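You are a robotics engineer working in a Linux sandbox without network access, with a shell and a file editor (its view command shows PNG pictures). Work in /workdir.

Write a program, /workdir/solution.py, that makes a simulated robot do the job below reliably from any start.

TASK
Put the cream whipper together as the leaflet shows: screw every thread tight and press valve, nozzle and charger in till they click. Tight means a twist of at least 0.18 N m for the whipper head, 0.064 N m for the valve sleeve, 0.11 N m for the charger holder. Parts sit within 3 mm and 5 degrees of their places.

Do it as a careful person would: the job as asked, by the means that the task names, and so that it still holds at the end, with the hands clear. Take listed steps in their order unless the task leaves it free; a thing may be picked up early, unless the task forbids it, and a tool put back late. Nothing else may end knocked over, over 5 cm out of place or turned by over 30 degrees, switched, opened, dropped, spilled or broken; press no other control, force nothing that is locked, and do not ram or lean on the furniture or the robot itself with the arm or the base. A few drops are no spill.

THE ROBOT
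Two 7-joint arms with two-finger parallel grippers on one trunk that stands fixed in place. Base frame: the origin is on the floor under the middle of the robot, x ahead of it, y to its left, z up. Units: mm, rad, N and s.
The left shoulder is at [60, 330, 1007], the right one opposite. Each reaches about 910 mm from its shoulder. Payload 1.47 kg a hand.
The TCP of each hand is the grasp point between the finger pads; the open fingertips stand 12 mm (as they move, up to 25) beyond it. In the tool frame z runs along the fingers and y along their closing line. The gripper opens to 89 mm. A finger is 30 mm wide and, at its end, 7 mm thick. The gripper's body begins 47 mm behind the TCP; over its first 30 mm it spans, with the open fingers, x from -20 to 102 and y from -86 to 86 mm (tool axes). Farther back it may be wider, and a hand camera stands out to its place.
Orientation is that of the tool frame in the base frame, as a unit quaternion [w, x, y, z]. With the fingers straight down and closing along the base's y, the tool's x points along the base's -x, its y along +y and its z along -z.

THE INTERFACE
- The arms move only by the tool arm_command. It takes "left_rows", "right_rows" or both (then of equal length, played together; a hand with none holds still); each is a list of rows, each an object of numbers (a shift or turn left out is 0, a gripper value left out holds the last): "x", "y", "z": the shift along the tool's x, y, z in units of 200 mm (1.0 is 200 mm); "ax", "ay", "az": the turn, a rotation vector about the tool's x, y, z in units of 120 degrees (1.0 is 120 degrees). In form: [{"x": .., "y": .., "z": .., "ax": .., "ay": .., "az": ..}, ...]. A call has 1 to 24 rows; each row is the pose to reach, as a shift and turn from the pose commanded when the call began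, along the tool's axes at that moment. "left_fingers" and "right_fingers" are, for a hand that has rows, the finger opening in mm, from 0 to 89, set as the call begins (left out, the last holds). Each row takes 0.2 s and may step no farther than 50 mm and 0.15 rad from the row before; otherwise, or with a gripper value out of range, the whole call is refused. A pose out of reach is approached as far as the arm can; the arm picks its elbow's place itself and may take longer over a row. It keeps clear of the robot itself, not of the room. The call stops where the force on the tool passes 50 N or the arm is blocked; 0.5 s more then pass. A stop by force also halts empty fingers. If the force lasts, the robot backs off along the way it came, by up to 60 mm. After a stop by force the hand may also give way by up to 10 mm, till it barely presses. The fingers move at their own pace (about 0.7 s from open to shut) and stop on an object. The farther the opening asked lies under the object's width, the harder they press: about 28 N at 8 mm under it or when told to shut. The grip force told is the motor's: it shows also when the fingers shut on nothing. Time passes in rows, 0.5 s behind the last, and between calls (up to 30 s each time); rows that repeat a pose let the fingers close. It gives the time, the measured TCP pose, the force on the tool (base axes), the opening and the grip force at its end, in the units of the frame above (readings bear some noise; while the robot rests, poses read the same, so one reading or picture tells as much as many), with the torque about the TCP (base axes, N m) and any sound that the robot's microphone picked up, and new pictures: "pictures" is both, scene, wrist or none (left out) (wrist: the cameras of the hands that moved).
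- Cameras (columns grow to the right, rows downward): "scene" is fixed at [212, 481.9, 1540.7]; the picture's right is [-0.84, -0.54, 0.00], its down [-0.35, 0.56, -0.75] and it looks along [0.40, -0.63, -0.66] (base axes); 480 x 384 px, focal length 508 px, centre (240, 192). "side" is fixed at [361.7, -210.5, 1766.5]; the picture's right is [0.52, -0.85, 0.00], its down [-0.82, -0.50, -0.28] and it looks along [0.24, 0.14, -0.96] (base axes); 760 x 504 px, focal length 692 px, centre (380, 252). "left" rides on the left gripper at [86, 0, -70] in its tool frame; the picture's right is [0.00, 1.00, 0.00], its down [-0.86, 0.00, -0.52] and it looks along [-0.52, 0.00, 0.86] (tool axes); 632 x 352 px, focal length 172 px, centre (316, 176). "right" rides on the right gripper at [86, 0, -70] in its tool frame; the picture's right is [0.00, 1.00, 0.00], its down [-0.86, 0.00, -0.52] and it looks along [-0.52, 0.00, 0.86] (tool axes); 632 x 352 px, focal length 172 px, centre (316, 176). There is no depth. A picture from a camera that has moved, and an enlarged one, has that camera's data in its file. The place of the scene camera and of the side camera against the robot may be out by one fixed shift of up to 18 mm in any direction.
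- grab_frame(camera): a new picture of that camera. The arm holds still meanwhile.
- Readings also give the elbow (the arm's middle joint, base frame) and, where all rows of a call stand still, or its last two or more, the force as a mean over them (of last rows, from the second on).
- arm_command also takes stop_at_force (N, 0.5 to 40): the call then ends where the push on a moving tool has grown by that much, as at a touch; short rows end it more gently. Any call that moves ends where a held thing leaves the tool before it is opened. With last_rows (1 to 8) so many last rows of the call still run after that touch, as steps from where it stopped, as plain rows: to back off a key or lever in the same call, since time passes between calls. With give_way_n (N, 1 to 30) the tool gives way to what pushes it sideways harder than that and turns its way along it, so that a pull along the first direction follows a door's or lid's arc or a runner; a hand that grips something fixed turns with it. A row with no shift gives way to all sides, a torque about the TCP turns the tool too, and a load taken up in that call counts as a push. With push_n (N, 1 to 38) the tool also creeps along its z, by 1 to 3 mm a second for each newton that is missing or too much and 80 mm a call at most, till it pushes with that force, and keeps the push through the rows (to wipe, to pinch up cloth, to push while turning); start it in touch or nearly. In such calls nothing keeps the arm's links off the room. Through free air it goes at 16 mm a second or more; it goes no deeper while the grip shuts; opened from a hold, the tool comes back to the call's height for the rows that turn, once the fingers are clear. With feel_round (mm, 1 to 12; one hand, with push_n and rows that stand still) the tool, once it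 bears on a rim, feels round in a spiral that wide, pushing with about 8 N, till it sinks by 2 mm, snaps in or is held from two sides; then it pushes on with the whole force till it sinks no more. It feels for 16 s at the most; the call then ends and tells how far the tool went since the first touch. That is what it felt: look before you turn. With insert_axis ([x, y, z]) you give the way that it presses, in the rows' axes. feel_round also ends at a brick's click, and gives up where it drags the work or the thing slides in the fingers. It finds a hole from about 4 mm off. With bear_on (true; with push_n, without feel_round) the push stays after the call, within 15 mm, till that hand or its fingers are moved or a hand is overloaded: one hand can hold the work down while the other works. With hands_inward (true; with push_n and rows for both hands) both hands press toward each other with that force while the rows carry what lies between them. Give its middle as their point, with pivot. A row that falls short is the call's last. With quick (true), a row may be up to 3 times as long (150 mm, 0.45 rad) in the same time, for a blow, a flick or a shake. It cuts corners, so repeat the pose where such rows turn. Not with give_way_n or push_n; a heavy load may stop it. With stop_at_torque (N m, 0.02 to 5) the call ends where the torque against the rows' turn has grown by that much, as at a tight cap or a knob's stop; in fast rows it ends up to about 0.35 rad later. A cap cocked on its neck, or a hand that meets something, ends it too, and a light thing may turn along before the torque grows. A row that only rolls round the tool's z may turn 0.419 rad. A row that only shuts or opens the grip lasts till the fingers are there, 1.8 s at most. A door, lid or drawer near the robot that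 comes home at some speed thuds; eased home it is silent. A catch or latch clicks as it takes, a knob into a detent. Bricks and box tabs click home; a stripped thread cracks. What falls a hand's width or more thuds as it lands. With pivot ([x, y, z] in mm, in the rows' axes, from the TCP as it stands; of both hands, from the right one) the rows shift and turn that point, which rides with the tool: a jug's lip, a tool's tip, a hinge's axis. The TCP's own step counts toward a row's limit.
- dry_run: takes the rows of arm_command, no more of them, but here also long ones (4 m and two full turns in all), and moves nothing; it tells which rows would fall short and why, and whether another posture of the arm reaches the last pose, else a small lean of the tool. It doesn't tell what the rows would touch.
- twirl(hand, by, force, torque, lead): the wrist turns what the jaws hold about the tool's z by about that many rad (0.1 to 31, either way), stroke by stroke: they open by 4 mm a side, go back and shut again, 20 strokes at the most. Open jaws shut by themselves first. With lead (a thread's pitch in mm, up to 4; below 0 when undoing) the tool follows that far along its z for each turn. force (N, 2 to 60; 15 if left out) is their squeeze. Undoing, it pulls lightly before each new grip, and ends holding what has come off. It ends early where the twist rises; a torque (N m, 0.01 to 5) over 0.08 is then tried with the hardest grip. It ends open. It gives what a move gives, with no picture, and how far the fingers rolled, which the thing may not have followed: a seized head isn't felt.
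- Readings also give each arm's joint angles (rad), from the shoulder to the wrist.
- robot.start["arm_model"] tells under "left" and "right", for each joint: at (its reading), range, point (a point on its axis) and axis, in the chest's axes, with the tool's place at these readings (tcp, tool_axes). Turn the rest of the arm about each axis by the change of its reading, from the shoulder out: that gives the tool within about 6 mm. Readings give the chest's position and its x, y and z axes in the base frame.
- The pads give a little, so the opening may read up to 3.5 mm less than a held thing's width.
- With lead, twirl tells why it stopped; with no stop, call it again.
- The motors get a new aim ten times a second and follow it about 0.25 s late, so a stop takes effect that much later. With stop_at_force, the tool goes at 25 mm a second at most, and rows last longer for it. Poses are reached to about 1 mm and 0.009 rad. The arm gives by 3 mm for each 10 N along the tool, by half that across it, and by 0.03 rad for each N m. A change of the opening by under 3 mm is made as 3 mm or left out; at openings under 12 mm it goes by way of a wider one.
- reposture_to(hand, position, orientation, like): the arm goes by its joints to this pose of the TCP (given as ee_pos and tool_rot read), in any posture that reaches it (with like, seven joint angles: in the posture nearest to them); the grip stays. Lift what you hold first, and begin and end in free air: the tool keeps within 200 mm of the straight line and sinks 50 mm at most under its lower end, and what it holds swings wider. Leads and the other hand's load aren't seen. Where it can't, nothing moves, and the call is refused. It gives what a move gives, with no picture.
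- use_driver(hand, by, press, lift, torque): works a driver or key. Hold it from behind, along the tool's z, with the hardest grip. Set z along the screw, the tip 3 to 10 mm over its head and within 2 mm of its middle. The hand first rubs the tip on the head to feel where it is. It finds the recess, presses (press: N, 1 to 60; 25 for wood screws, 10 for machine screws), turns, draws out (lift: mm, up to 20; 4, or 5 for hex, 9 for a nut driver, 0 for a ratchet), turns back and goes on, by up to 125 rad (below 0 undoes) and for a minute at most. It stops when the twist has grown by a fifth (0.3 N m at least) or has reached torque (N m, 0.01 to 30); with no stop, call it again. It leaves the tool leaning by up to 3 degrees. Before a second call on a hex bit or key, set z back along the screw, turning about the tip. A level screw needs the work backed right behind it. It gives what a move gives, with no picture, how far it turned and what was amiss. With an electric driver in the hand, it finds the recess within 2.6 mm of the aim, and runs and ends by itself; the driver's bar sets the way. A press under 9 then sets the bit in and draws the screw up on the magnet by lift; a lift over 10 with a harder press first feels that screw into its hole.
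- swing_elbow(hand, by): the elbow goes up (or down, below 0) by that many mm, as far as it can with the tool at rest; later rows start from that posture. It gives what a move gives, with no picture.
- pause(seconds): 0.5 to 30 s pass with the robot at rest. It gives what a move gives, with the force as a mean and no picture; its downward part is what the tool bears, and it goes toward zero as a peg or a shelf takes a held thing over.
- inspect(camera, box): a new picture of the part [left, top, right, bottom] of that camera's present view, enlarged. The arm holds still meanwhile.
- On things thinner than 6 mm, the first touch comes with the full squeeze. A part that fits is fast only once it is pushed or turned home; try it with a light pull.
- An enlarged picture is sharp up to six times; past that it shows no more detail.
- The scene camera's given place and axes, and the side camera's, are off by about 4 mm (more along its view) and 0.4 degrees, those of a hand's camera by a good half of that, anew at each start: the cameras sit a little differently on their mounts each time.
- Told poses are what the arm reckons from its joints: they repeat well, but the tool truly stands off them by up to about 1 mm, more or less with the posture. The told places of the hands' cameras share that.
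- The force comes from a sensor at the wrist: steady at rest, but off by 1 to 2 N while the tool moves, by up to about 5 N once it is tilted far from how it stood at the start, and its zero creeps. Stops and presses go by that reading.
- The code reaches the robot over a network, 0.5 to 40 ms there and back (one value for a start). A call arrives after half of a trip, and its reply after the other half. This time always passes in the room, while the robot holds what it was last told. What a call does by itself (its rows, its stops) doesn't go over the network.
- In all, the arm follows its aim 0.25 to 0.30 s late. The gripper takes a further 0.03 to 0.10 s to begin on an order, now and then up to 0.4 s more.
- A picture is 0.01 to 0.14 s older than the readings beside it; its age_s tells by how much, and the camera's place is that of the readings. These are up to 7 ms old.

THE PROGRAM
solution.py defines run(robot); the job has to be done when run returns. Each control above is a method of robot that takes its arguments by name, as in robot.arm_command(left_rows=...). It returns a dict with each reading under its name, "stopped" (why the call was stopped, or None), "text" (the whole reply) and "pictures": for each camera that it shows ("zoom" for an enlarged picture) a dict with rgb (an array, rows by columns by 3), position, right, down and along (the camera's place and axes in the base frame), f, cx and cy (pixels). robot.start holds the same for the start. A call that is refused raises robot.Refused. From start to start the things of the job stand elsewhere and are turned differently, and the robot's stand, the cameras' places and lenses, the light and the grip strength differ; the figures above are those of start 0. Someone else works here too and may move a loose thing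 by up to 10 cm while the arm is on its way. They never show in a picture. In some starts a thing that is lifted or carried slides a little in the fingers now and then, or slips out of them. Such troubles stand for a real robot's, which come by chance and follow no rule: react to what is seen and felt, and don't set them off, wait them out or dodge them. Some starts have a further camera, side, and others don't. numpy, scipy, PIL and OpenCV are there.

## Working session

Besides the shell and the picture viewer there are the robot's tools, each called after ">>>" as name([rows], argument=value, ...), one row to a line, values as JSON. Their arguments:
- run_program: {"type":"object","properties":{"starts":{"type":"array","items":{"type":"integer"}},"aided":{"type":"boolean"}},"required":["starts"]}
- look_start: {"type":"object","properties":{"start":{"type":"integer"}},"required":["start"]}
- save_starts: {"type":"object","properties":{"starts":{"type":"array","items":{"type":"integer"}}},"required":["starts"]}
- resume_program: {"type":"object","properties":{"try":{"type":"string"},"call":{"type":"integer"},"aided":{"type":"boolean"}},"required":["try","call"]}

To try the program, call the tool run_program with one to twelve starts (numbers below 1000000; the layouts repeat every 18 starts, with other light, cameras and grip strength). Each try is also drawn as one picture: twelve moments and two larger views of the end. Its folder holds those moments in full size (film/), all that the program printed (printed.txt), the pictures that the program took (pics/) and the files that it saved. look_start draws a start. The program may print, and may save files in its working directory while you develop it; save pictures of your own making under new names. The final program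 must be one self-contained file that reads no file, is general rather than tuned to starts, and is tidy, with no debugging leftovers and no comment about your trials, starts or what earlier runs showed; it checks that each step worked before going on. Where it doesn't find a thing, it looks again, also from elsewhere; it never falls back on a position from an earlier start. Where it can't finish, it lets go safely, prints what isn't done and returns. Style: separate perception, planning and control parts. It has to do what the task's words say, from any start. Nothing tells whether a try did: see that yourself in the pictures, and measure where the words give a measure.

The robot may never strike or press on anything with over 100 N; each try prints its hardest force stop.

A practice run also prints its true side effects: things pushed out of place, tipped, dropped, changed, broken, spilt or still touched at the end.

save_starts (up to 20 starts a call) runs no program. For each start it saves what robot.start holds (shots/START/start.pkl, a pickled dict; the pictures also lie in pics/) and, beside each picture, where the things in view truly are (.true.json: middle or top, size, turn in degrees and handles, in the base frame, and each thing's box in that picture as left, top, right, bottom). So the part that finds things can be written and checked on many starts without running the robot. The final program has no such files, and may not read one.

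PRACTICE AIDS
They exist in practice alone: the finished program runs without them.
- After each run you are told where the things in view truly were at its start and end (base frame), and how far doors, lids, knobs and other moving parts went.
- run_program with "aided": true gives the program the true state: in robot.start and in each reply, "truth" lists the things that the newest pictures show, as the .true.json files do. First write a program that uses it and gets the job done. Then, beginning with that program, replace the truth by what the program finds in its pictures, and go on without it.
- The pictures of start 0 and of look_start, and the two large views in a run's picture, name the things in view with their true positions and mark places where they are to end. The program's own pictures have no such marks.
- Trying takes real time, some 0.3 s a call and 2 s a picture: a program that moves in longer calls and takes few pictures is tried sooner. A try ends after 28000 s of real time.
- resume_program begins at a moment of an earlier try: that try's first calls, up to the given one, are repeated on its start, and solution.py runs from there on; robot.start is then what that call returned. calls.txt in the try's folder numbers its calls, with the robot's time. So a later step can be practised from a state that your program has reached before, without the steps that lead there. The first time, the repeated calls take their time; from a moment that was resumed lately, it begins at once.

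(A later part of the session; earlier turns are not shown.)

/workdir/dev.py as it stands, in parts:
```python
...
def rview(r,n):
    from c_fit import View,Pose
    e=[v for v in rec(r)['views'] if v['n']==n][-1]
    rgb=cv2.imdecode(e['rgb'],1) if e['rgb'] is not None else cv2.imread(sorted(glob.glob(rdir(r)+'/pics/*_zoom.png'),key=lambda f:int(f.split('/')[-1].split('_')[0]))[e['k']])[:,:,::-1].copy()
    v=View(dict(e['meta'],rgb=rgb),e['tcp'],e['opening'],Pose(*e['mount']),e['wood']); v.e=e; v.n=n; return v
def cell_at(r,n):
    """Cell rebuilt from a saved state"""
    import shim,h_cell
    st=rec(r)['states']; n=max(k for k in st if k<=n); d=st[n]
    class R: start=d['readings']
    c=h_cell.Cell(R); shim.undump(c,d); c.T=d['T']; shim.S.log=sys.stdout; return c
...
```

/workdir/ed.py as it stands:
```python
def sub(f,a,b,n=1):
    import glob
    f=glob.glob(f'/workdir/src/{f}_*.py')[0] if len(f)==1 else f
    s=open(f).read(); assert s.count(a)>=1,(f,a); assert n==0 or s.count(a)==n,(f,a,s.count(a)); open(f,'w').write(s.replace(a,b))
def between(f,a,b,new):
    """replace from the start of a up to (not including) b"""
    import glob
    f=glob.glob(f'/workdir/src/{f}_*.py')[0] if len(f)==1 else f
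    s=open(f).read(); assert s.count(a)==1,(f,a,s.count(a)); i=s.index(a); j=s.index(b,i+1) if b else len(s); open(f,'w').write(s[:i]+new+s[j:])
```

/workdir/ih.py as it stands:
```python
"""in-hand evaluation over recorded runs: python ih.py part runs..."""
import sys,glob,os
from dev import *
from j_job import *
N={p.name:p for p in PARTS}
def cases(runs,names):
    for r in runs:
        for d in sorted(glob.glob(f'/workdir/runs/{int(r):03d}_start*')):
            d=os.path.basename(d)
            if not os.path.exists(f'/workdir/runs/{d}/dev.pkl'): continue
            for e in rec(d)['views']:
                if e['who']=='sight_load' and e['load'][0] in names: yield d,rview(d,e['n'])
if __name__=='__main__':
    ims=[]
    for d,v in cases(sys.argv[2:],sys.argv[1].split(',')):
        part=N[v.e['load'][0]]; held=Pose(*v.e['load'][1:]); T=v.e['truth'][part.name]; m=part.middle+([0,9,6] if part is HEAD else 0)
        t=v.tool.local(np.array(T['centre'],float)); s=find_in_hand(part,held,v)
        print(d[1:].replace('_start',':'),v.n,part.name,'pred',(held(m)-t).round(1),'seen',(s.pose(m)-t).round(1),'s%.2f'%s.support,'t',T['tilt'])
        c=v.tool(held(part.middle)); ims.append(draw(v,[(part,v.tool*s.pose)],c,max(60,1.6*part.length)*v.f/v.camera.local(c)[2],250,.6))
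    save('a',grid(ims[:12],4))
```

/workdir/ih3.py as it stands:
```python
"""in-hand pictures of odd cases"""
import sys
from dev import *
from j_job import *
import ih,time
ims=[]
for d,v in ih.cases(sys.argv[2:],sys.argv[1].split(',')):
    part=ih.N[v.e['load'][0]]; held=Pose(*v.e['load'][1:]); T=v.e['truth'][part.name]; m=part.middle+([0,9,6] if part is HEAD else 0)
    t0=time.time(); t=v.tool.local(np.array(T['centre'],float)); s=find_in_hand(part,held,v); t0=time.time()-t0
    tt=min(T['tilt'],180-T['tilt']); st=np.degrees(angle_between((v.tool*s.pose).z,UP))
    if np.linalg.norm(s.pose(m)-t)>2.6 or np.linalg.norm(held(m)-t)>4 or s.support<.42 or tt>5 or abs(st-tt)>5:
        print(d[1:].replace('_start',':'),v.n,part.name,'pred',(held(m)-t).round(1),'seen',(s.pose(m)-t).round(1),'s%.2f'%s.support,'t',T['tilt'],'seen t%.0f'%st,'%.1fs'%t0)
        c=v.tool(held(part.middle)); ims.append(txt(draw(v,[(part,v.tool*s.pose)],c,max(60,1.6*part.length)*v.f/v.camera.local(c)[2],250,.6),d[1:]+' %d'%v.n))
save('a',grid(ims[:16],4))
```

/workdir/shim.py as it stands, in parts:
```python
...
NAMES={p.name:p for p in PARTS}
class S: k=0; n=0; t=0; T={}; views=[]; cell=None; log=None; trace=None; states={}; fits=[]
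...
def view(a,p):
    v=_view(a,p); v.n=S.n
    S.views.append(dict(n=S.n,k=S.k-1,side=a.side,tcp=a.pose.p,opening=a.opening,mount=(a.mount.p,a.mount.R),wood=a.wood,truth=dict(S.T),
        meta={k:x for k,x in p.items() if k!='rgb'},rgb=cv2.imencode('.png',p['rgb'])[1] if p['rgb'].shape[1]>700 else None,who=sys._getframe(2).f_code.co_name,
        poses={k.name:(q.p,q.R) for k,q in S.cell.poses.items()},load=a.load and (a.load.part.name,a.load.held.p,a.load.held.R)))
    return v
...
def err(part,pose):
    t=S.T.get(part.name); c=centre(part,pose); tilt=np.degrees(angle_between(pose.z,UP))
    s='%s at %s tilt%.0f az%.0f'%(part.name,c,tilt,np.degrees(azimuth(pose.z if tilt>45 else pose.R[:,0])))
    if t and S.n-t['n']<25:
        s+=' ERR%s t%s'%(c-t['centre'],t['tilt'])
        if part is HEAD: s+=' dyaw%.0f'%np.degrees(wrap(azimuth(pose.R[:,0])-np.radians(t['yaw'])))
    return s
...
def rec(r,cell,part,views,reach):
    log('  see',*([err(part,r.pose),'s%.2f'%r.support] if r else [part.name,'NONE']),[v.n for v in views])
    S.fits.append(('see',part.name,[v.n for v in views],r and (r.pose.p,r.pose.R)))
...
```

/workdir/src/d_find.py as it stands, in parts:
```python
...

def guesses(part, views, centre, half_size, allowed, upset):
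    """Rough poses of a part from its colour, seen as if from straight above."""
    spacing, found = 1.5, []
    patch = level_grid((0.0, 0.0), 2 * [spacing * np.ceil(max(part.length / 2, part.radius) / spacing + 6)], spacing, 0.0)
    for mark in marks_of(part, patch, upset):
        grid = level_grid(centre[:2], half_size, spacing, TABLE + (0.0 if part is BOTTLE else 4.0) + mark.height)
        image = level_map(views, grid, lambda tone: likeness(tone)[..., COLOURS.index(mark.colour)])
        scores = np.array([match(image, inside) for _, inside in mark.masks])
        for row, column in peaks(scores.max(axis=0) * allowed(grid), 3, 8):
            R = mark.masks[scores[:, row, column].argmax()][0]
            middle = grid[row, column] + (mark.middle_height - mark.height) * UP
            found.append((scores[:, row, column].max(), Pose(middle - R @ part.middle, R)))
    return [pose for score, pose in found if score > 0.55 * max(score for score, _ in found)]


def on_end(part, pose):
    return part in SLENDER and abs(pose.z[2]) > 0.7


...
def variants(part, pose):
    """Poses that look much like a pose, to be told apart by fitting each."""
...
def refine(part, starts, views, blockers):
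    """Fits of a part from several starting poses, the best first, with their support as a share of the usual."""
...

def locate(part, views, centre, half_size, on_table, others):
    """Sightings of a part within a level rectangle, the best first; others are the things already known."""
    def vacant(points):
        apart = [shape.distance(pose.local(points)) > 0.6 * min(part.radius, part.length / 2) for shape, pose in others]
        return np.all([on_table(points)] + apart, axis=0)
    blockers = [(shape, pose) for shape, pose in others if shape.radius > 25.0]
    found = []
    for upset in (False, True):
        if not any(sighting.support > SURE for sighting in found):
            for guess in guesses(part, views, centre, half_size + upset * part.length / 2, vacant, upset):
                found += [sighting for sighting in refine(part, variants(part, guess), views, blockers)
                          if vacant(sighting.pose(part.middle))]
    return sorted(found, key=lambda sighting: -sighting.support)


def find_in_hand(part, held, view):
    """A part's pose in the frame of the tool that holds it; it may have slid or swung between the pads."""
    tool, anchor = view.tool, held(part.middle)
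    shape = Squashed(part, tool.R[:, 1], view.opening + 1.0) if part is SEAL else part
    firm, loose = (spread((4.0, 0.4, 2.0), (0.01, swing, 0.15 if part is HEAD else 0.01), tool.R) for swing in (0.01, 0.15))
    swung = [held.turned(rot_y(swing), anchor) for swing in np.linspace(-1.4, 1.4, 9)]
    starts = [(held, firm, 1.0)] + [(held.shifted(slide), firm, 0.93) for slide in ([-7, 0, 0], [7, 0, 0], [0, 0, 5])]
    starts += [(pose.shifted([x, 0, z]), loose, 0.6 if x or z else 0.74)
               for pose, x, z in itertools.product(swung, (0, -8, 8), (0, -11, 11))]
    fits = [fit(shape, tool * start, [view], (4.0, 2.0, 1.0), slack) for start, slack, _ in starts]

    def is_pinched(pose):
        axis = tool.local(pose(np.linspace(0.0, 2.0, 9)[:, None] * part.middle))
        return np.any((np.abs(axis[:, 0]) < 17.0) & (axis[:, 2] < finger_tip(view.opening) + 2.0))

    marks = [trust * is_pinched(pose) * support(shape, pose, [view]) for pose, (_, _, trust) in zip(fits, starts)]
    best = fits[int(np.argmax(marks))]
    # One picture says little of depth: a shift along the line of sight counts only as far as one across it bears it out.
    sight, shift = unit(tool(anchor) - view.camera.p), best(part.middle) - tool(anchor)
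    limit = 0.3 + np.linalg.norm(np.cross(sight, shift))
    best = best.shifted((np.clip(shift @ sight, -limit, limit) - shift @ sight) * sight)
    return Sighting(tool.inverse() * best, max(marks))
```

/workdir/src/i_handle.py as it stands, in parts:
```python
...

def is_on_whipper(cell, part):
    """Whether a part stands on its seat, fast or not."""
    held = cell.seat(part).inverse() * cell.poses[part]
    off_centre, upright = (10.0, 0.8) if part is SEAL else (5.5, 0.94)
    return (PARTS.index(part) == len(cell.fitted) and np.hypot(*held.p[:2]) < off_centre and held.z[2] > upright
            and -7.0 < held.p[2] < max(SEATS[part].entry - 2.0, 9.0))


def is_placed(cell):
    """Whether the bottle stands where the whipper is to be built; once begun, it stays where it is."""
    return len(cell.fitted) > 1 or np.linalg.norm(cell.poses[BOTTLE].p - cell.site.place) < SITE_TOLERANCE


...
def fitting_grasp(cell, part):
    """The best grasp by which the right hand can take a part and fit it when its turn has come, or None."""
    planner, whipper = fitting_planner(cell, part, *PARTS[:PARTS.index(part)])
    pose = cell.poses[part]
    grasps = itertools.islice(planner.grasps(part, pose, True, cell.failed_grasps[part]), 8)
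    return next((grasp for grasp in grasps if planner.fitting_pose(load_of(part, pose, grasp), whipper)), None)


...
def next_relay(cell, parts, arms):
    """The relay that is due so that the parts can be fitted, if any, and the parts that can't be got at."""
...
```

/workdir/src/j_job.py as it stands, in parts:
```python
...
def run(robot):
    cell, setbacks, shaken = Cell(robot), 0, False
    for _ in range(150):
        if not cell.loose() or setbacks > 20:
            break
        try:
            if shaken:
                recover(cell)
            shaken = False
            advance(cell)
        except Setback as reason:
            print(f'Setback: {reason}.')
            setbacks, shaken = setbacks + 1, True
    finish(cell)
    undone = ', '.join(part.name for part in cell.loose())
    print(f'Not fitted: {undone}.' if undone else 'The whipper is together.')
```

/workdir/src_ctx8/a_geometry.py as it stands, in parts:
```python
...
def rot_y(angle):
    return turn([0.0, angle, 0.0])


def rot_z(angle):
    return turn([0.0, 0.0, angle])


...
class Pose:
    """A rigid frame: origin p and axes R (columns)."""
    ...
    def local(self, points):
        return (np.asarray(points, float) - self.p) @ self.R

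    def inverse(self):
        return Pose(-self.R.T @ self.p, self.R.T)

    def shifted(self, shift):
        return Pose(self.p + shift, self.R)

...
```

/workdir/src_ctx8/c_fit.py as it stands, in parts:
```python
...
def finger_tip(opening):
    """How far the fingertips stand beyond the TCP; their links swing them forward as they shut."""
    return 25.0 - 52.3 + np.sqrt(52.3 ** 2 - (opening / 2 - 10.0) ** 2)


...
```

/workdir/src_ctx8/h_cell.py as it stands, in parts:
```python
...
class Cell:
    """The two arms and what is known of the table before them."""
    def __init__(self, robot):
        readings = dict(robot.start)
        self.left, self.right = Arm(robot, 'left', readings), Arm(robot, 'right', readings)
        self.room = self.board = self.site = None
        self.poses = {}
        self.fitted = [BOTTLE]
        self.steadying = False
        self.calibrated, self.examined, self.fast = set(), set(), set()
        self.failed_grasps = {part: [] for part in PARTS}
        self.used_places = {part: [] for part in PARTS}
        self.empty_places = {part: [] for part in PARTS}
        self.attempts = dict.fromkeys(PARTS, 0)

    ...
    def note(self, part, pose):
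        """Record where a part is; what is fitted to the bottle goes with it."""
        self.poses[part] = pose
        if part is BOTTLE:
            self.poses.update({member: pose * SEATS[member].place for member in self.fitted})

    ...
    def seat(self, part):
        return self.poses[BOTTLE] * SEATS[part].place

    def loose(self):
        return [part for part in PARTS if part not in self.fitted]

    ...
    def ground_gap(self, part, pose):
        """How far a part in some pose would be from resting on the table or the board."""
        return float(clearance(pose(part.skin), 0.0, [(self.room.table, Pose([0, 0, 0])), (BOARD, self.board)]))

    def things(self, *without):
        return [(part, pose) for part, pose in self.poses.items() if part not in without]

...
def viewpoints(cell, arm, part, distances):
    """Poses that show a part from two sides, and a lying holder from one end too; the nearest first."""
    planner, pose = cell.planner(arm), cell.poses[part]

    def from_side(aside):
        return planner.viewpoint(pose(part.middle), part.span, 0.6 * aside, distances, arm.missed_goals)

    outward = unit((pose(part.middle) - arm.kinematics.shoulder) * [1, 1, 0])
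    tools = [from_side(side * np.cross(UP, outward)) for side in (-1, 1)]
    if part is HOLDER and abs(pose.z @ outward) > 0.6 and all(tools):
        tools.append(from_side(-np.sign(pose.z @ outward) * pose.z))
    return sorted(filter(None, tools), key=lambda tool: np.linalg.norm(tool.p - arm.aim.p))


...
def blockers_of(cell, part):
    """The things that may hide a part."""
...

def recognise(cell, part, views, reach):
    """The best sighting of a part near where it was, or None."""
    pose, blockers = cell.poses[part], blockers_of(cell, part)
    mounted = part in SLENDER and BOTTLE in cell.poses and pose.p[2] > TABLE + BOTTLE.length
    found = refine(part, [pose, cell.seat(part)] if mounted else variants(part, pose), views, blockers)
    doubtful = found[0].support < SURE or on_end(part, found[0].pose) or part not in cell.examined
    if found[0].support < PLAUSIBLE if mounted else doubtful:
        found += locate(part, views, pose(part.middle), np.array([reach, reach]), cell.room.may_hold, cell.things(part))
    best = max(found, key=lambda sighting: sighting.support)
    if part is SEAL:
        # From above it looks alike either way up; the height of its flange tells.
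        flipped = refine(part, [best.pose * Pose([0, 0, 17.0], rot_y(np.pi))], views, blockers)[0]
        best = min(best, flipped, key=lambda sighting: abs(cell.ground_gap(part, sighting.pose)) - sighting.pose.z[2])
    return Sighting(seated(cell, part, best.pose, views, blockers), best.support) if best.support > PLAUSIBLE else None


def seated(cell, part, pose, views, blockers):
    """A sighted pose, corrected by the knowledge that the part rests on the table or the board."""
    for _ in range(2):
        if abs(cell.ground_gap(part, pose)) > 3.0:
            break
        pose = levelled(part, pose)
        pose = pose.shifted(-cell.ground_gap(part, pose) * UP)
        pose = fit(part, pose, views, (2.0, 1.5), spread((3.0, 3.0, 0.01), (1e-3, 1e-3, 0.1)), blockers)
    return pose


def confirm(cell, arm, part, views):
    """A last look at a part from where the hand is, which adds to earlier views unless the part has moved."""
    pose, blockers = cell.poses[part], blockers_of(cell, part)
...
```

View /workdir/view/b.png

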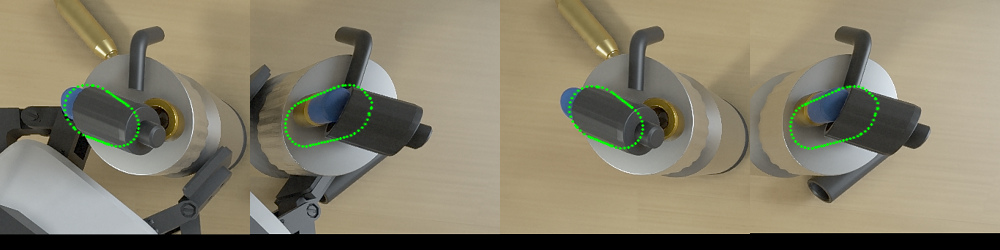

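```bash
cd /workdir; cat /tmp/a.txt; cat > e3.py <<'EOF'
from ed import *
sub('d',"def guesses(part, views, centre, half_size, allowed, upset):","def guesses(part, views, centre, half_size, floor, allowed, upset):")
sub('d',"spacing, TABLE + (0.0 if part is BOTTLE else 4.0) + mark.height)","spacing, floor + (0.0 if part is BOTTLE else 4.0) + mark.height)")
sub('d','''def locate(part, views, centre, half_size, on_table, others):
    """Sightings of a part within a level rectangle, the best first; others are the things already known."""''','''def locate(part, views, centre, half_size, on_table, others, floor=TABLE):
    """Sightings of a part on a level rectangle, the best first; others are the things already known."""''')
sub('d',"half_size + upset * part.length / 2, vacant, upset)","half_size + upset * part.length / 2, floor, vacant, upset)")
between('h','def recognise','def seated','''def recognise(cell, part, views, reach):
    """The best sighting of a part near where it was, or None."""
    pose, blockers = cell.poses[part], blockers_of(cell, part)

    def around(floor):
        return locate(part, views, pose(part.middle), np.array([reach, reach]), cell.room.may_hold, cell.things(part), floor)

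    if part in SLENDER and BOTTLE in cell.poses and pose.p[2] > TABLE + BOTTLE.length:
        found = refine(part, [pose, cell.seat(part)], views, blockers)
        if found[0].support < PLAUSIBLE or not cell.is_on_seat(part, found[0].pose):
            found += around(TABLE) + around(cell.seat(HEAD).p[2] + HEAD.length + 4.0)
    else:
        found = refine(part, variants(part, pose), views, blockers)
        if found[0].support < SURE or on_end(part, found[0].pose) or part not in cell.examined:
            found += around(TABLE)
    best = max(found, key=lambda sighting: sighting.support)
    if part is SEAL:
        # From above it looks alike either way up; the height of its flange tells.
        flipped = refine(part, [best.pose * Pose([0, 0, 17.0], rot_y(np.pi))], views, blockers)[0]
        best = min(best, flipped, key=lambda sighting: abs(cell.ground_gap(part, sighting.pose)) - sighting.pose.z[2])
    elif 1.5 < abs(cell.ground_gap(part, best.pose)) < 12.0:
        # One view may have taken the part's shadow for the part: try the ground along each line of sight.
        sights = [best.pose(part.middle) - view.camera.p for view in views]
        starts = [best.pose.shifted(-cell.ground_gap(part, best.pose) / sight[2] * sight) for sight in sights]
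        best = max(best, refine(part, starts, views, blockers)[0], key=lambda sighting: sighting.support)
    return Sighting(seated(cell, part, best.pose, views, blockers), best.support) if best.support > PLAUSIBLE else None


''')
sub('h','''    def loose(self):''','''    def is_on_seat(self, part, pose):
        """Whether a part in some pose stands on its seat, fast or not."""
        held = self.seat(part).inverse() * pose
        off_centre, upright = (10.0, 0.8) if part is SEAL else (5.5, 0.94)
        return np.hypot(*held.p[:2]) < off_centre and held.z[2] > upright and -7.0 < held.p[2] < max(SEATS[part].entry - 2.0, 9.0)

    def loose(self):''')
between('i','def is_on_whipper','def is_placed','''def is_on_whipper(cell, part):
    """Whether the part whose turn it is stands on its seat."""
    return PARTS.index(part) == len(cell.fitted) and cell.is_on_seat(part, cell.poses[part])


''')
sub('h',"        self.steadying = False\n        self.calibrated","        self.steadying, self.setbacks = False, 0\n        self.calibrated")
sub('h','''    """Poses that show a part from two sides, and a lying holder from one end too; the nearest first."""''','''    """Poses that show a part from two sides, other ones after a setback, and a lying holder from one end too."""''')
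sub('h',"    tools = [from_side(side * np.cross(UP, outward)) for side in (-1, 1)]","    across = rot_z(0.5 * np.sin(2.4 * cell.setbacks)) @ np.cross(UP, outward)\n    tools = [from_side(side * across) for side in (-1, 1)]")
sub('j','''    cell, setbacks, shaken = Cell(robot), 0, False
    for _ in range(150):
        if not cell.loose() or setbacks > 20:''','''    cell, shaken = Cell(robot), False
    for _ in range(150):
        if not cell.loose() or cell.setbacks > 20:''')
sub('j',"setbacks, shaken = setbacks + 1, True","cell.setbacks, shaken = cell.setbacks + 1, True")
EOF
python e3.py; grep -n "def dump" -A22 shim.py; grep -n "guesses\|locate" *.py | grep -v "^final\|^e[0-9]" | cut -c1-160
cat > t8.py <<'EOF'
from dev import *
from j_job import *
import shim,io,time
for r,ns,name in (('044_start50',(433,436),'sleeve'),('044_start50',(446,449),'sleeve'),('044_start51',None,None)):
    if ns is None:
        F=[x for x in rec(r)['fits'] if 345<x[2][0]<372]
    else: F=[('see',name,ns,None)]
    for kind,name,ns,res in F:
        part=shim.NAMES[name]; V=[rview(r,n) for n in ns]; c=cell_at(r,ns[0]); shim.S.log=io.StringIO(); c.poses={shim.NAMES[k]:Pose(*q) for k,q in V[0].e['poses'].items()}
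        t0=time.time(); new=shim.H.recognise(c,part,V,60.); shim.S.T=V[-1].e['truth']; shim.S.n=ns[-1]
        print(r,kind,ns,'OLD',res and shim.err(part,Pose(*res)),'NEW',new and (shim.err(part,new.pose),round(new.support,2)),'%.1fs'%(time.time()-t0))
        if r=='044_start50':
            c.note(part,new.pose); print(next_relay(c,[part],[c.right]), fitting_grasp(c,part))
EOF
python t8.py
```

```text
85:def dump(c):
86-    arm=lambda a:dict(mount=P(a.mount),wood=a.wood,aim=P(a.aim),cal=a in c.calibrated,load=a.load and(a.load.part.name,P(a.load.held),a.load.width))
87-    N=lambda x:[p.name for p in x]
88-    return dict(arms=[arm(c.left),arm(c.right)],room=c.room and (c.room.front,c.room.left,P(c.room.scale),P(c.room.leaflet)),board=P(c.board),site=c.site and (c.site.place,P(c.site.hold)),
89-      poses={p.name:P(q) for p,q in c.poses.items()},fitted=N(c.fitted),steadying=c.steadying,examined=N(c.examined),fast=N(c.fast),readings={k:v for k,v in c.right.readings.items() if k not in('pictures','text')},T=dict(S.T))
90-def undump(c,d):
91-    for a,e in zip((c.left,c.right),d['arms']):
92-        a.mount,a.wood,a.aim=Pose(*e['mount']),e['wood'],Pose(*e['aim'])
93-        if e['cal']: c.calibrated.add(a)
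94-        if e['load']: a.load=Load(NAMES[e['load'][0]],Pose(*e['load'][1]),e['load'][2])
95-    if d['room']: c.room=Room(d['room'][0],d['room'][1],Pose(*d['room'][2]),Pose(*d['room'][3])); c.board=Pose(*d['board'])
96-    if d['site']: h=Pose(*d['site'][1]); c.site=Site(d['site'][0],h,arm_body(c.left.kinematics,c.left.kinematics.inverse(h),h,62.))
97-    c.poses={NAMES[k]:Pose(*q) for k,q in d['poses'].items()}; c.fitted=[NAMES[k] for k in d['fitted']]; c.steadying=d['steadying']
98-    c.examined={NAMES[k] for k in d['examined']}; c.fast={NAMES[k] for k in d['fast']}
99-def adv(c): S.states[S.n]=dump(c); log('-')
100-wrapf('advance',None,adv)
101-SB=[]
102-def pr(s):
103-    log('>>',s); SB.append(s)
104-    if len(SB)>=4 and len(set(SB[-4:]))==1: raise KeyboardInterrupt
105-J.print=pr
106-def run(robot,resume=None,steps=None):
107-    S.log,S.trace=open('log.txt','w'),open('trace.txt','w'); C=H.Cell; t0=time.time()
c7.py:11:        f=locate(P,V,centre,half,allowed,known)
sv.py:15:            t=time.time(); f=locate(part,V,centre,np.array([190.,450.]),c.room.may_hold,known)
044_start50 see (433, 436) OLD None NEW ('sleeve at [ 623.3 -295.   951. ] tilt73 az-104 ERR[ 0.3 -1.   1. ] t72', np.float64(1.12)) 1.6s
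(None, []) Grasp(tool=<a_geometry.Pose object at 0x7f467d2d5790>, opening=35.0, width=22.0, cost=np.float64(0.7869695697971294))
044_start50 see (446, 449) OLD None NEW ('sleeve at [ 623.3 -294.4  950.9] tilt71 az-105 ERR[ 0.3 -0.4  0.9] t72', np.float64(1.16)) 1.1s
(None, []) Grasp(tool=<a_geometry.Pose object at 0x7f467d2ad3d0>, opening=35.0, width=22.0, cost=np.float64(0.8649326425253335))
044_start51 see [346, 349] OLD valve at [ 580.6 -317.9  941.5] tilt6 az-95 ERR[0.6 0.1 0.5] t0 NEW ('valve at [ 580.6 -317.9  941.5] tilt6 az-95 ERR[0.6 0.1 0.5] t0', np.float64(1.03)) 0.1s
044_start51 see [351, 353] OLD sleeve at [719.8 -60.5 786. ] tilt92 az163 ERR[-1.2  4.5 -5. ] t90 NEW ('sleeve at [720.5 -63.7 790.9] tilt90 az163 ERR[-0.5  1.3 -0.1] t90', np.float64(0.91)) 0.3s
044_start51 see [360, 362] OLD sleeve at [720.2 -60.6 786. ] tilt92 az163 ERR[-0.8  4.4 -5. ] t90 NEW ('sleeve at [720.8 -63.8 790.9] tilt90 az163 ERR[-0.2  1.2 -0.1] t90', np.float64(0.91)) 0.3s
044_start51 see [368, 370] OLD sleeve at [720.1 -60.7 785.8] tilt92 az163 ERR[-0.9  4.3 -5.2] t90 NEW ('sleeve at [720.8 -64.1 790.9] tilt90 az163 ERR[-0.2  0.9 -0.1] t90', np.float64(0.92)) 0.3s
```

```bash
cd /workdir; sleep 60; cat /tmp/a.txt; cat solution.py; pgrep -fa ih3
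```

```text
import sys; sys.path[:0]=['/workdir']
import shim
def run(robot): shim.run(robot)
```

```bash
cd /workdir; while pgrep -f ih3.py >/dev/null; do sleep 5; done; cat /tmp/a.txt
```

```text
41:22 383 nozzle pred [-0.3 -0.3  2.7] seen [ 0.3 -0.  13.9] s0.46 t 0 seen t57 0.9s
41:27 526 nozzle pred [ 4.3 -0.2 -1.4] seen [ 0.5 -0.2 -1.6] s0.33 t 2 seen t0 0.8s
41:27 545 nozzle pred [0.2 0.6 3.8] seen [-3.2  0.6  2.9] s0.40 t 4 seen t0 0.8s
41:27 613 holder pred [ -0.1  -0.5 -14.3] seen [ 2.4 -0.3 -8.8] s0.50 t 6 seen t0 1.6s
41:27 621 holder pred [ 2.5  0.4 -8. ] seen [ 2.3  0.6 -5.3] s0.61 t 3 seen t0 1.6s
41:31 480 nozzle pred [-1.3 -1.1  1. ] seen [-1.4 -1.1  1. ] s0.40 t 17 seen t0 0.8s
43:42 869 nozzle pred [-0.1 -0.2  2.1] seen [-1.1 -0.   1.8] s0.37 t 1 seen t0 0.8s
44:45 573 nozzle pred [-0.6  0.3 -0.6] seen [-0.9  0.4 -0.3] s0.25 t 1 seen t0 0.8s
44:48 403 valve pred [0.1 0.5 2. ] seen [-2.6  0.5  2.1] s0.74 t 1 seen t0 0.8s
44:50 424 sleeve pred [ 1.9 -0.8 13.5] seen [-3.4 -0.7  1. ] s0.47 t 45 seen t39 1.0s
44:54 569 holder pred [10.9 -0.3 -3.9] seen [ 4.  -0.6 -4. ] s0.49 t 1 seen t0 1.7s
44:54 578 holder pred [ 3.5 -0.9 -4.5] seen [ 3.3 -1.  -4. ] s0.54 t 0 seen t0 1.5s
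44:54 587 holder pred [ 3.4 -0.3 -4.3] seen [ 3.1 -0.3 -3.9] s0.55 t 1 seen t0 1.5s
```

```bash
cd /workdir; cat > e4.py <<'EOF'
from ed import *
between('d','    def is_pinched','    marks = [trust','''    heights = np.linspace(0.0, part.length, 25)
    thick = heights[np.interp(heights, part.solids[0].heights, part.solids[0].radii) > min(view.opening / 2, part.radius) - 1.0]

    def is_pinched(pose):
        axis = tool.local(pose(thick[:, None] * UP))
        return np.any((np.abs(axis[:, 0]) < 17.0) & (axis[:, 2] < finger_tip(view.opening) + 2.0))

''')
sub('d',"for start, slack, _ in starts]\n\n    heights","for start, slack, _ in starts]\n    heights")
EOF
python e4.py; python ih3.py sleeve,nozzle 41 44; python ih3.py seal,valve 44
```

```text
41:22 383 nozzle pred [-0.3 -0.3  2.7] seen [ 0.3 -0.  13.9] s0.46 t 0 seen t57 0.9s
41:27 526 nozzle pred [ 4.3 -0.2 -1.4] seen [ 0.5 -0.2 -1.6] s0.33 t 2 seen t0 0.9s
41:27 545 nozzle pred [0.2 0.6 3.8] seen [-3.2  0.6  2.9] s0.40 t 4 seen t0 0.8s
41:31 480 nozzle pred [-1.3 -1.1  1. ] seen [-1.4 -1.1  1. ] s0.40 t 17 seen t0 0.8s
44:45 573 nozzle pred [-0.6  0.3 -0.6] seen [-0.9  0.4 -0.3] s0.25 t 1 seen t0 0.9s
44:50 424 sleeve pred [ 1.9 -0.8 13.5] seen [-3.4 -0.7  1. ] s0.47 t 45 seen t39 1.1s
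44:48 403 valve pred [0.1 0.5 2. ] seen [-2.6  0.5  2.1] s0.74 t 1 seen t0 0.8s
```

```bash
cd /workdir; python - <<'EOF'
from ed import *
sub('d',"min(view.opening / 2, part.radius) - 1.0]","min(view.opening / 2, part.radius) - 0.4]")
sub('d',"finger_tip(view.opening) + 2.0))","finger_tip(view.opening)))")
EOF
python ih3.py nozzle,sleeve 41; python ih3.py sleeve,valve,seal 44
```

```text
41:22 383 nozzle pred [-0.3 -0.3  2.7] seen [-2.2 -0.4  3. ] s0.37 t 0 seen t0 1.0s
41:27 526 nozzle pred [ 4.3 -0.2 -1.4] seen [ 0.5 -0.2 -1.6] s0.33 t 2 seen t0 1.0s
41:27 545 nozzle pred [0.2 0.6 3.8] seen [-3.2  0.6  2.9] s0.40 t 4 seen t0 0.9s
41:31 480 nozzle pred [-1.3 -1.1  1. ] seen [-1.4 -1.1  1. ] s0.40 t 17 seen t0 0.9s
44:48 403 valve pred [0.1 0.5 2. ] seen [-2.6  0.5  2.1] s0.74 t 1 seen t0 0.8s
44:50 424 sleeve pred [ 1.9 -0.8 13.5] seen [-3.4 -0.7  1. ] s0.47 t 45 seen t39 1.0s
```

>>> run_program(starts=[56,57,58,59,60,61,62,63,64,65,66,67], aided=true)

```text
start 56: the program ran to its end; ended at 1206 s after 794 calls; force stops 0; side effects: none; picture: runs/045_start56/film.png
truly, at the start (base frame, mm): whipper bottle middle [611.0, -212.0, 847.0], turned -86.0 degrees; red seal middle [491.0, -156.0, 785.0], turned 5.0 degrees; whipper head middle [612.0, -6.0, 810.0], turned 124.0 degrees; blue valve middle [466.0, 182.0, 787.0], turned 81.0 degrees; valve sleeve middle [671.0, -85.0, 791.0], turned 152.0 degrees; star nozzle middle [465.0, 89.0, 798.0], turned -19.0 degrees; cream charger middle [553.0, 183.0, 789.0], turned -9.0 degrees; charger holder middle [660.0, 106.0, 793.0], turned -13.0 degrees; whipper parts board middle [545.0, 25.0, 794.0], turned -90.0 degrees; leaflet middle [805.0, -215.0, 913.0], turned -90.0 degrees
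truly, at the end (base frame, mm): whipper bottle middle [530.0, -368.0, 847.0], turned -100.0 degrees; red seal middle [530.0, -368.0, 913.0], turned 15.0 degrees; whipper head middle [538.0, -370.0, 920.0], turned -104.0 degrees; blue valve middle [534.0, -352.0, 941.0], turned -115.0 degrees; valve sleeve middle [534.0, -352.0, 946.0], turned -106.0 degrees; star nozzle middle [534.0, -353.0, 974.0], turned -129.0 degrees; cream charger middle [526.0, -382.0, 964.0], turned -152.0 degrees; charger holder middle [526.0, -382.0, 966.0], turned 88.0 degrees; freezer door middle [618.0, 608.0, 1265.0], turned to 0.0 degrees (shut 0.0, open 112.0)
truly, parts that move: freezer door turns from 0 (shut) to 112 (open) degrees: 0 at the start, 0 to 0 on the way, 0 at the end; kitchen scale tare button slides from 0 (shut) to 2 (open) mm: -0 at the start, -0 to -0 on the way, -0 at the end; blender speed dial turns from 0 (shut) to 135 (open) degrees: 0 at the start, 0 to 0 on the way, 0 at the end; pulse button slides from 0 (shut) to 3 (open) mm: -0 at the start, -0 to -0 on the way, -0 at the end

start 57: the program ran to its end; ended at 955 s after 593 calls; force stops 0; side effects: none; picture: runs/045_start57/film.png
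truly, at the start (base frame, mm): whipper bottle middle [711.0, -235.0, 847.0], turned -111.0 degrees; red seal middle [662.0, -58.0, 795.0], turned 132.0 degrees; whipper head middle [664.0, -138.0, 800.0], turned 89.0 degrees; blue valve middle [511.0, 136.0, 787.0], turned 127.0 degrees; valve sleeve middle [618.0, 160.0, 791.0], turned -20.0 degrees; star nozzle middle [531.0, 66.0, 788.0], turned -8.0 degrees; cream charger middle [671.0, 179.0, 789.0], turned -131.0 degrees; charger holder middle [556.0, -113.0, 794.0], turned -127.0 degrees
truly, at the end (base frame, mm): whipper bottle middle [628.0, -293.0, 847.0], turned -115.0 degrees; red seal middle [629.0, -292.0, 913.0], turned 142.0 degrees; whipper head middle [637.0, -292.0, 920.0], turned -86.0 degrees; blue valve middle [627.0, -277.0, 941.0], turned -75.0 degrees; valve sleeve middle [627.0, -277.0, 946.0], turned -171.0 degrees; star nozzle middle [627.0, -277.0, 974.0], turned 71.0 degrees; cream charger middle [630.0, -307.0, 964.0], turned -21.0 degrees; charger holder middle [629.0, -307.0, 966.0], turned -130.0 degrees
truly, parts that move: kitchen scale tare button slides from 0 (shut) to 2 (open) mm: -0 at the start, -0 to -0 on the way, -0 at the end; blender speed dial turns from 0 (shut) to 135 (open) degrees: 0 at the start, 0 to 0 on the way, 0 at the end

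start 58: the program ran to its end; ended at 915 s after 555 calls; force stops 1, the hardest at 50 N; side effects: none; picture: runs/045_start58/film.png
truly, at the start (base frame, mm): whipper bottle middle [620.0, -285.0, 847.0], turned -76.0 degrees; red seal middle [636.0, -163.0, 785.0], turned 90.0 degrees; whipper head middle [479.0, -123.0, 807.0], turned -8.0 degrees; blue valve middle [704.0, -163.0, 787.0], turned 74.0 degrees; valve sleeve middle [580.0, 22.0, 801.0], turned -10.0 degrees; star nozzle middle [510.0, 118.0, 788.0], turned 118.0 degrees; cream charger middle [541.0, -10.0, 799.0], turned 0.0 degrees; charger holder middle [487.0, -225.0, 794.0], turned -142.0 degrees
truly, at the end (base frame, mm): whipper bottle middle [531.0, -368.0, 847.0], turned -122.0 degrees; red seal middle [532.0, -369.0, 913.0], turned 68.0 degrees; whipper head middle [540.0, -370.0, 920.0], turned -102.0 degrees; blue valve middle [534.0, -353.0, 941.0], turned -89.0 degrees; valve sleeve middle [534.0, -353.0, 946.0], turned -100.0 degrees; star nozzle middle [534.0, -353.0, 974.0], turned 16.0 degrees; cream charger middle [528.0, -383.0, 966.0], turned -130.0 degrees; charger holder middle [528.0, -383.0, 966.0], turned -32.0 degrees; freezer door middle [668.0, 558.0, 1265.0], turned to 0.0 degrees (shut 0.0, open 112.0)
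truly, parts that move: freezer door turns from 0 (shut) to 112 (open) degrees: 0 at the start, 0 to 0 on the way, 0 at the end; kitchen scale tare button slides from 0 (shut) to 2 (open) mm: -0 at the start, -0 to -0 on the way, -0 at the end; blender speed dial turns from 0 (shut) to 135 (open) degrees: 0 at the start, 0 to 0 on the way, 0 at the end

start 59: the program ran to its end; ended at 1125 s after 679 calls; force stops 0; side effects: none; picture: runs/045_start59/film.png
truly, at the start (base frame, mm): whipper bottle middle [597.0, -176.0, 847.0], turned -92.0 degrees; red seal middle [518.0, -201.0, 785.0], turned -20.0 degrees; whipper head middle [630.0, 11.0, 810.0], turned -134.0 degrees; blue valve middle [631.0, 234.0, 787.0], turned 110.0 degrees; valve sleeve middle [523.0, -108.0, 791.0], turned -73.0 degrees; star nozzle middle [444.0, 79.0, 788.0], turned -178.0 degrees; cream charger middle [674.0, -72.0, 789.0], turned 147.0 degrees; charger holder middle [570.0, 236.0, 794.0], turned 71.0 degrees; whipper parts board middle [545.0, 75.0, 794.0], turned -90.0 degrees; kitchen scale tare button middle [704.0, 115.0, 799.0], slid to -0.0 (shut 0.0, open 2.0)
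truly, at the end (base frame, mm): whipper bottle middle [527.0, -367.0, 847.0], turned -97.0 degrees; red seal middle [528.0, -367.0, 913.0], turned -38.0 degrees; whipper head middle [536.0, -369.0, 920.0], turned -103.0 degrees; blue valve middle [531.0, -351.0, 941.0], turned -92.0 degrees; valve sleeve middle [531.0, -351.0, 946.0], turned -106.0 degrees; star nozzle middle [531.0, -351.0, 974.0], turned 99.0 degrees; cream charger middle [524.0, -381.0, 964.0], turned -115.0 degrees; charger holder middle [524.0, -381.0, 966.0], turned 121.0 degrees
truly, parts that move: kitchen scale tare button slides from 0 (shut) to 2 (open) mm: -0 at the start, -0 to -0 on the way, -0 at the end; blender speed dial turns from 0 (shut) to 135 (open) degrees: 0 at the start, 0 to 0 on the way, 0 at the end; pulse button slides from 0 (shut) to 3 (open) mm: -0 at the start, -0 to -0 on the way, -0 at the end

start 60: the program ran to its end; ended at 1188 s after 700 calls; force stops 0; side effects: none; picture: runs/045_start60/film.png
truly, at the start (base frame, mm): whipper bottle middle [670.0, -125.0, 847.0], turned -111.0 degrees; red seal middle [560.0, -31.0, 785.0], turned 66.0 degrees; whipper head middle [528.0, 120.0, 804.0], turned 134.0 degrees; blue valve middle [750.0, 128.0, 787.0], turned -7.0 degrees; valve sleeve middle [688.0, -23.0, 791.0], turned -22.0 degrees; star nozzle middle [576.0, 259.0, 788.0], turned 96.0 degrees; cream charger middle [700.0, 267.0, 789.0], turned 145.0 degrees; charger holder middle [646.0, 157.0, 803.0], turned -113.0 degrees; whipper parts board middle [645.0, 125.0, 794.0], turned -90.0 degrees
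truly, at the end (base frame, mm): whipper bottle middle [627.0, -293.0, 847.0], turned -114.0 degrees; red seal middle [628.0, -293.0, 913.0], turned 70.0 degrees; whipper head middle [636.0, -293.0, 920.0], turned -95.0 degrees; blue valve middle [629.0, -277.0, 941.0], turned -152.0 degrees; valve sleeve middle [629.0, -277.0, 946.0], turned -94.0 degrees; star nozzle middle [629.0, -277.0, 974.0], turned -75.0 degrees; cream charger middle [626.0, -307.0, 963.0], turned 8.0 degrees; charger holder middle [626.0, -307.0, 966.0], turned -53.0 degrees
truly, parts that move: kitchen scale tare button slides from 0 (shut) to 2 (open) mm: -0 at the start, -0 to -0 on the way, -0 at the end; blender speed dial turns from 0 (shut) to 135 (open) degrees: 0 at the start, 0 to 0 on the way, 0 at the end

start 61: the program ran to its end; ended at 1057 s after 643 calls; force stops 0; side effects: none; picture: runs/045_start61/film.png
truly, at the start (base frame, mm): whipper bottle middle [625.0, -49.0, 847.0], turned -75.0 degrees; red seal middle [621.0, 66.0, 793.0], turned -4.0 degrees; whipper head middle [509.0, -66.0, 800.0], turned 162.0 degrees; blue valve middle [738.0, 184.0, 787.0], turned -56.0 degrees; valve sleeve middle [461.0, 224.0, 791.0], turned 8.0 degrees; star nozzle middle [491.0, 189.0, 788.0], turned -150.0 degrees; cream charger middle [546.0, 267.0, 799.0], turned -105.0 degrees; charger holder middle [702.0, 275.0, 793.0], turned -15.0 degrees; whipper parts board middle [595.0, 175.0, 794.0], turned -90.0 degrees
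truly, at the end (base frame, mm): whipper bottle middle [581.0, -335.0, 847.0], turned -74.0 degrees; red seal middle [581.0, -335.0, 913.0], turned -61.0 degrees; whipper head middle [590.0, -336.0, 920.0], turned -95.0 degrees; blue valve middle [582.0, -319.0, 941.0], turned 110.0 degrees; valve sleeve middle [582.0, -319.0, 946.0], turned -25.0 degrees; star nozzle middle [582.0, -319.0, 974.0], turned -74.0 degrees; cream charger middle [579.0, -349.0, 963.0], turned -85.0 degrees; charger holder middle [579.0, -349.0, 966.0], turned -46.0 degrees
truly, parts that move: kitchen scale tare button slides from 0 (shut) to 2 (open) mm: -0 at the start, -0 to -0 on the way, -0 at the end; blender speed dial turns from 0 (shut) to 135 (open) degrees: 0 at the start, 0 to 0 on the way, 0 at the end; pulse button slides from 0 (shut) to 3 (open) mm: -0 at the start, -0 to -0 on the way, -0 at the end

start 62: the program ran to its end; ended at 1198 s after 684 calls; force stops 0; side effects: none; picture: runs/045_start62/film.png
truly, at the start (base frame, mm): whipper bottle middle [657.0, -213.0, 847.0], turned -80.0 degrees; red seal middle [575.0, 6.0, 791.0], turned 95.0 degrees; whipper head middle [742.0, -81.0, 806.0], turned 175.0 degrees; blue valve middle [661.0, 90.0, 797.0], turned 51.0 degrees; valve sleeve middle [742.0, -169.0, 791.0], turned -178.0 degrees; star nozzle middle [553.0, 181.0, 788.0], turned 74.0 degrees; cream charger middle [581.0, -121.0, 789.0], turned -98.0 degrees; charger holder middle [677.0, 172.0, 794.0], turned 178.0 degrees; freezer door middle [718.0, 608.0, 1265.0], turned to 0.0 degrees (shut 0.0, open 112.0)
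truly, at the end (base frame, mm): whipper bottle middle [628.0, -290.0, 847.0], turned -81.0 degrees; red seal middle [629.0, -291.0, 913.0], turned 27.0 degrees; whipper head middle [637.0, -291.0, 920.0], turned -98.0 degrees; blue valve middle [630.0, -274.0, 941.0], turned -87.0 degrees; valve sleeve middle [630.0, -274.0, 946.0], turned -97.0 degrees; star nozzle middle [631.0, -275.0, 975.0], turned -70.0 degrees; cream charger middle [626.0, -305.0, 964.0], turned -86.0 degrees; charger holder middle [626.0, -304.0, 966.0], turned 31.0 degrees
truly, parts that move: freezer door turns from 0 (shut) to 112 (open) degrees: 0 at the start, 0 to 0 on the way, 0 at the end; kitchen scale tare button slides from 0 (shut) to 2 (open) mm: -0 at the start, -0 to -0 on the way, -0 at the end; blender speed dial turns from 0 (shut) to 135 (open) degrees: 0 at the start, 0 to 0 on the way, 0 at the end; pulse button slides from 0 (shut) to 3 (open) mm: -0 at the start, -0 to -0 on the way, -0 at the end

start 63: the program ran to its end; ended at 1090 s after 640 calls; force stops 0; side effects: none; picture: runs/045_start63/film.png
truly, at the start (base frame, mm): whipper bottle middle [665.0, -282.0, 847.0], turned -79.0 degrees; red seal middle [561.0, 106.0, 785.0], turned 144.0 degrees; whipper head middle [562.0, -231.0, 800.0], turned 82.0 degrees; blue valve middle [707.0, 126.0, 787.0], turned 140.0 degrees; valve sleeve middle [585.0, -4.0, 801.0], turned -42.0 degrees; star nozzle middle [641.0, 133.0, 788.0], turned 148.0 degrees; cream charger middle [734.0, -263.0, 789.0], turned 151.0 degrees; charger holder middle [577.0, -70.0, 803.0], turned 92.0 degrees
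truly, at the end (base frame, mm): whipper bottle middle [581.0, -322.0, 847.0], turned -74.0 degrees; red seal middle [581.0, -322.0, 913.0], turned 80.0 degrees; whipper head middle [589.0, -320.0, 920.0], turned -81.0 degrees; blue valve middle [578.0, -306.0, 941.0], turned -91.0 degrees; valve sleeve middle [578.0, -306.0, 946.0], turned -96.0 degrees; star nozzle middle [578.0, -307.0, 974.0], turned -56.0 degrees; cream charger middle [583.0, -336.0, 964.0], turned 11.0 degrees; charger holder middle [583.0, -336.0, 966.0], turned -84.0 degrees
truly, parts that move: kitchen scale tare button slides from 0 (shut) to 2 (open) mm: -0 at the start, -0 to -0 on the way, -0 at the end; blender speed dial turns from 0 (shut) to 135 (open) degrees: 0 at the start, 0 to 0 on the way, 0 at the end; pulse button slides from 0 (shut) to 3 (open) mm: -0 at the start, -0 to -0 on the way, -0 at the end

start 64: the program ran to its end; ended at 999 s after 613 calls; force stops 0; side effects: none; picture: runs/045_start64/film.png
truly, at the start (base frame, mm): whipper bottle middle [637.0, -69.0, 847.0], turned -90.0 degrees; red seal middle [640.0, -179.0, 785.0], turned -103.0 degrees; whipper head middle [622.0, 53.0, 800.0], turned 63.0 degrees; blue valve middle [514.0, 3.0, 787.0], turned 81.0 degrees; valve sleeve middle [459.0, 268.0, 791.0], turned -157.0 degrees; star nozzle middle [515.0, 76.0, 788.0], turned -116.0 degrees; cream charger middle [619.0, 322.0, 789.0], turned 84.0 degrees; charger holder middle [705.0, -53.0, 793.0], turned -167.0 degrees; whipper parts board middle [598.0, 192.0, 794.0], turned -96.0 degrees
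truly, at the end (base frame, mm): whipper bottle middle [579.0, -338.0, 847.0], turned -96.0 degrees; red seal middle [579.0, -338.0, 913.0], turned -77.0 degrees; whipper head middle [587.0, -340.0, 920.0], turned -104.0 degrees; blue valve middle [583.0, -322.0, 941.0], turned -93.0 degrees; valve sleeve middle [583.0, -322.0, 946.0], turned -89.0 degrees; star nozzle middle [583.0, -322.0, 974.0], turned -85.0 degrees; cream charger middle [575.0, -352.0, 964.0], turned 64.0 degrees; charger holder middle [575.0, -352.0, 966.0], turned -107.0 degrees
truly, parts that move: kitchen scale tare button slides from 0 (shut) to 2 (open) mm: -0 at the start, -0 to -0 on the way, -0 at the end; blender speed dial turns from 0 (shut) to 135 (open) degrees: 0 at the start, 0 to 0 on the way, 0 at the end; pulse button slides from 0 (shut) to 3 (open) mm: -0 at the start, -0 to -0 on the way, -0 at the end

start 65: the program ran to its end; ended at 1067 s after 658 calls; force stops 0; side effects: none; picture: runs/045_start65/film.png
truly, at the start (base frame, mm): whipper bottle middle [616.0, -86.0, 847.0], turned -90.0 degrees; red seal middle [484.0, 4.0, 785.0], turned -174.0 degrees; whipper head middle [663.0, 24.0, 800.0], turned 75.0 degrees; blue valve middle [587.0, 139.0, 797.0], turned 175.0 degrees; valve sleeve middle [604.0, 320.0, 791.0], turned -144.0 degrees; star nozzle middle [661.0, 335.0, 788.0], turned 136.0 degrees; cream charger middle [545.0, 201.0, 799.0], turned -93.0 degrees; charger holder middle [633.0, 92.0, 803.0], turned 33.0 degrees
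truly, at the end (base frame, mm): whipper bottle middle [578.0, -337.0, 847.0], turned -96.0 degrees; red seal middle [579.0, -337.0, 913.0], turned 180.0 degrees; whipper head middle [587.0, -338.0, 920.0], turned -100.0 degrees; blue valve middle [581.0, -321.0, 941.0], turned -129.0 degrees; valve sleeve middle [581.0, -321.0, 946.0], turned 31.0 degrees; star nozzle middle [581.0, -321.0, 974.0], turned -82.0 degrees; cream charger middle [576.0, -351.0, 964.0], turned -159.0 degrees; charger holder middle [576.0, -351.0, 966.0], turned -146.0 degrees
truly, parts that move: kitchen scale tare button slides from 0 (shut) to 2 (open) mm: -0 at the start, -0 to -0 on the way, -0 at the end; blender speed dial turns from 0 (shut) to 135 (open) degrees: 0 at the start, 0 to 0 on the way, 0 at the end; pulse button slides from 0 (shut) to 3 (open) mm: -0 at the start, -0 to -0 on the way, -0 at the end

start 66: the program ran to its end; ended at 1357 s after 969 calls; force stops 0; side effects: none; picture: runs/045_start66/film.png
truly, at the start (base frame, mm): whipper bottle middle [686.0, -60.0, 847.0], turned -110.0 degrees; red seal middle [570.0, 338.0, 785.0], turned 171.0 degrees; whipper head middle [552.0, 10.0, 800.0], turned 53.0 degrees; blue valve middle [650.0, 47.0, 787.0], turned 90.0 degrees; valve sleeve middle [518.0, 96.0, 791.0], turned 92.0 degrees; star nozzle middle [520.0, 231.0, 788.0], turned -133.0 degrees; cream charger middle [731.0, 291.0, 796.0], turned -35.0 degrees; charger holder middle [519.0, 191.0, 793.0], turned 43.0 degrees; whipper parts board middle [639.0, 188.0, 794.0], turned -88.0 degrees
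truly, at the end (base frame, mm): whipper bottle middle [626.0, -294.0, 847.0], turned -115.0 degrees; red seal middle [626.0, -293.0, 913.0], turned 128.0 degrees; whipper head middle [635.0, -295.0, 920.0], turned -99.0 degrees; blue valve middle [629.0, -278.0, 941.0], turned -86.0 degrees; valve sleeve middle [629.0, -278.0, 946.0], turned -61.0 degrees; star nozzle middle [628.0, -279.0, 974.0], turned -33.0 degrees; cream charger middle [624.0, -308.0, 963.0], turned -89.0 degrees; charger holder middle [852.0, -339.0, 794.0], turned -11.0 degrees; leaflet middle [896.0, -65.0, 913.0], turned -88.0 degrees; whipper parts board middle [639.0, 188.0, 794.0], turned -88.0 degrees
truly, parts that move: kitchen scale tare button slides from 0 (shut) to 2 (open) mm: -0 at the start, -0 to -0 on the way, -0 at the end; blender speed dial turns from 0 (shut) to 135 (open) degrees: 0 at the start, 0 to 0 on the way, 0 at the end; pulse button slides from 0 (shut) to 3 (open) mm: -0 at the start, -0 to -0 on the way, -0 at the end

start 67: the program ran to its end; ended at 1111 s after 640 calls; force stops 0; side effects: none; picture: runs/045_start67/film.png
truly, at the start (base frame, mm): whipper bottle middle [691.0, -221.0, 847.0], turned -87.0 degrees; red seal middle [601.0, -124.0, 785.0], turned -90.0 degrees; whipper head middle [644.0, 199.0, 800.0], turned 82.0 degrees; blue valve middle [529.0, 111.0, 787.0], turned 166.0 degrees; valve sleeve middle [539.0, -105.0, 791.0], turned 170.0 degrees; star nozzle middle [707.0, 151.0, 788.0], turned 148.0 degrees; cream charger middle [760.0, -56.0, 789.0], turned -89.0 degrees; charger holder middle [601.0, -270.0, 793.0], turned 60.0 degrees
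truly, at the end (base frame, mm): whipper bottle middle [628.0, -294.0, 847.0], turned -62.0 degrees; red seal middle [629.0, -294.0, 913.0], turned -38.0 degrees; whipper head middle [637.0, -295.0, 920.0], turned -99.0 degrees; blue valve middle [631.0, -278.0, 941.0], turned -86.0 degrees; valve sleeve middle [631.0, -278.0, 946.0], turned -75.0 degrees; star nozzle middle [630.0, -278.0, 974.0], turned -75.0 degrees; cream charger middle [625.0, -308.0, 964.0], turned -90.0 degrees; charger holder middle [626.0, -308.0, 966.0], turned -91.0 degrees
truly, parts that move: kitchen scale tare button slides from 0 (shut) to 2 (open) mm: -0 at the start, -0 to -0 on the way, -0 at the end; blender speed dial turns from 0 (shut) to 135 (open) degrees: 0 at the start, 0 to 0 on the way, 0 at the end; pulse button slides from 0 (shut) to 3 (open) mm: -0 at the start, -0 to -0 on the way, -0 at the end
```

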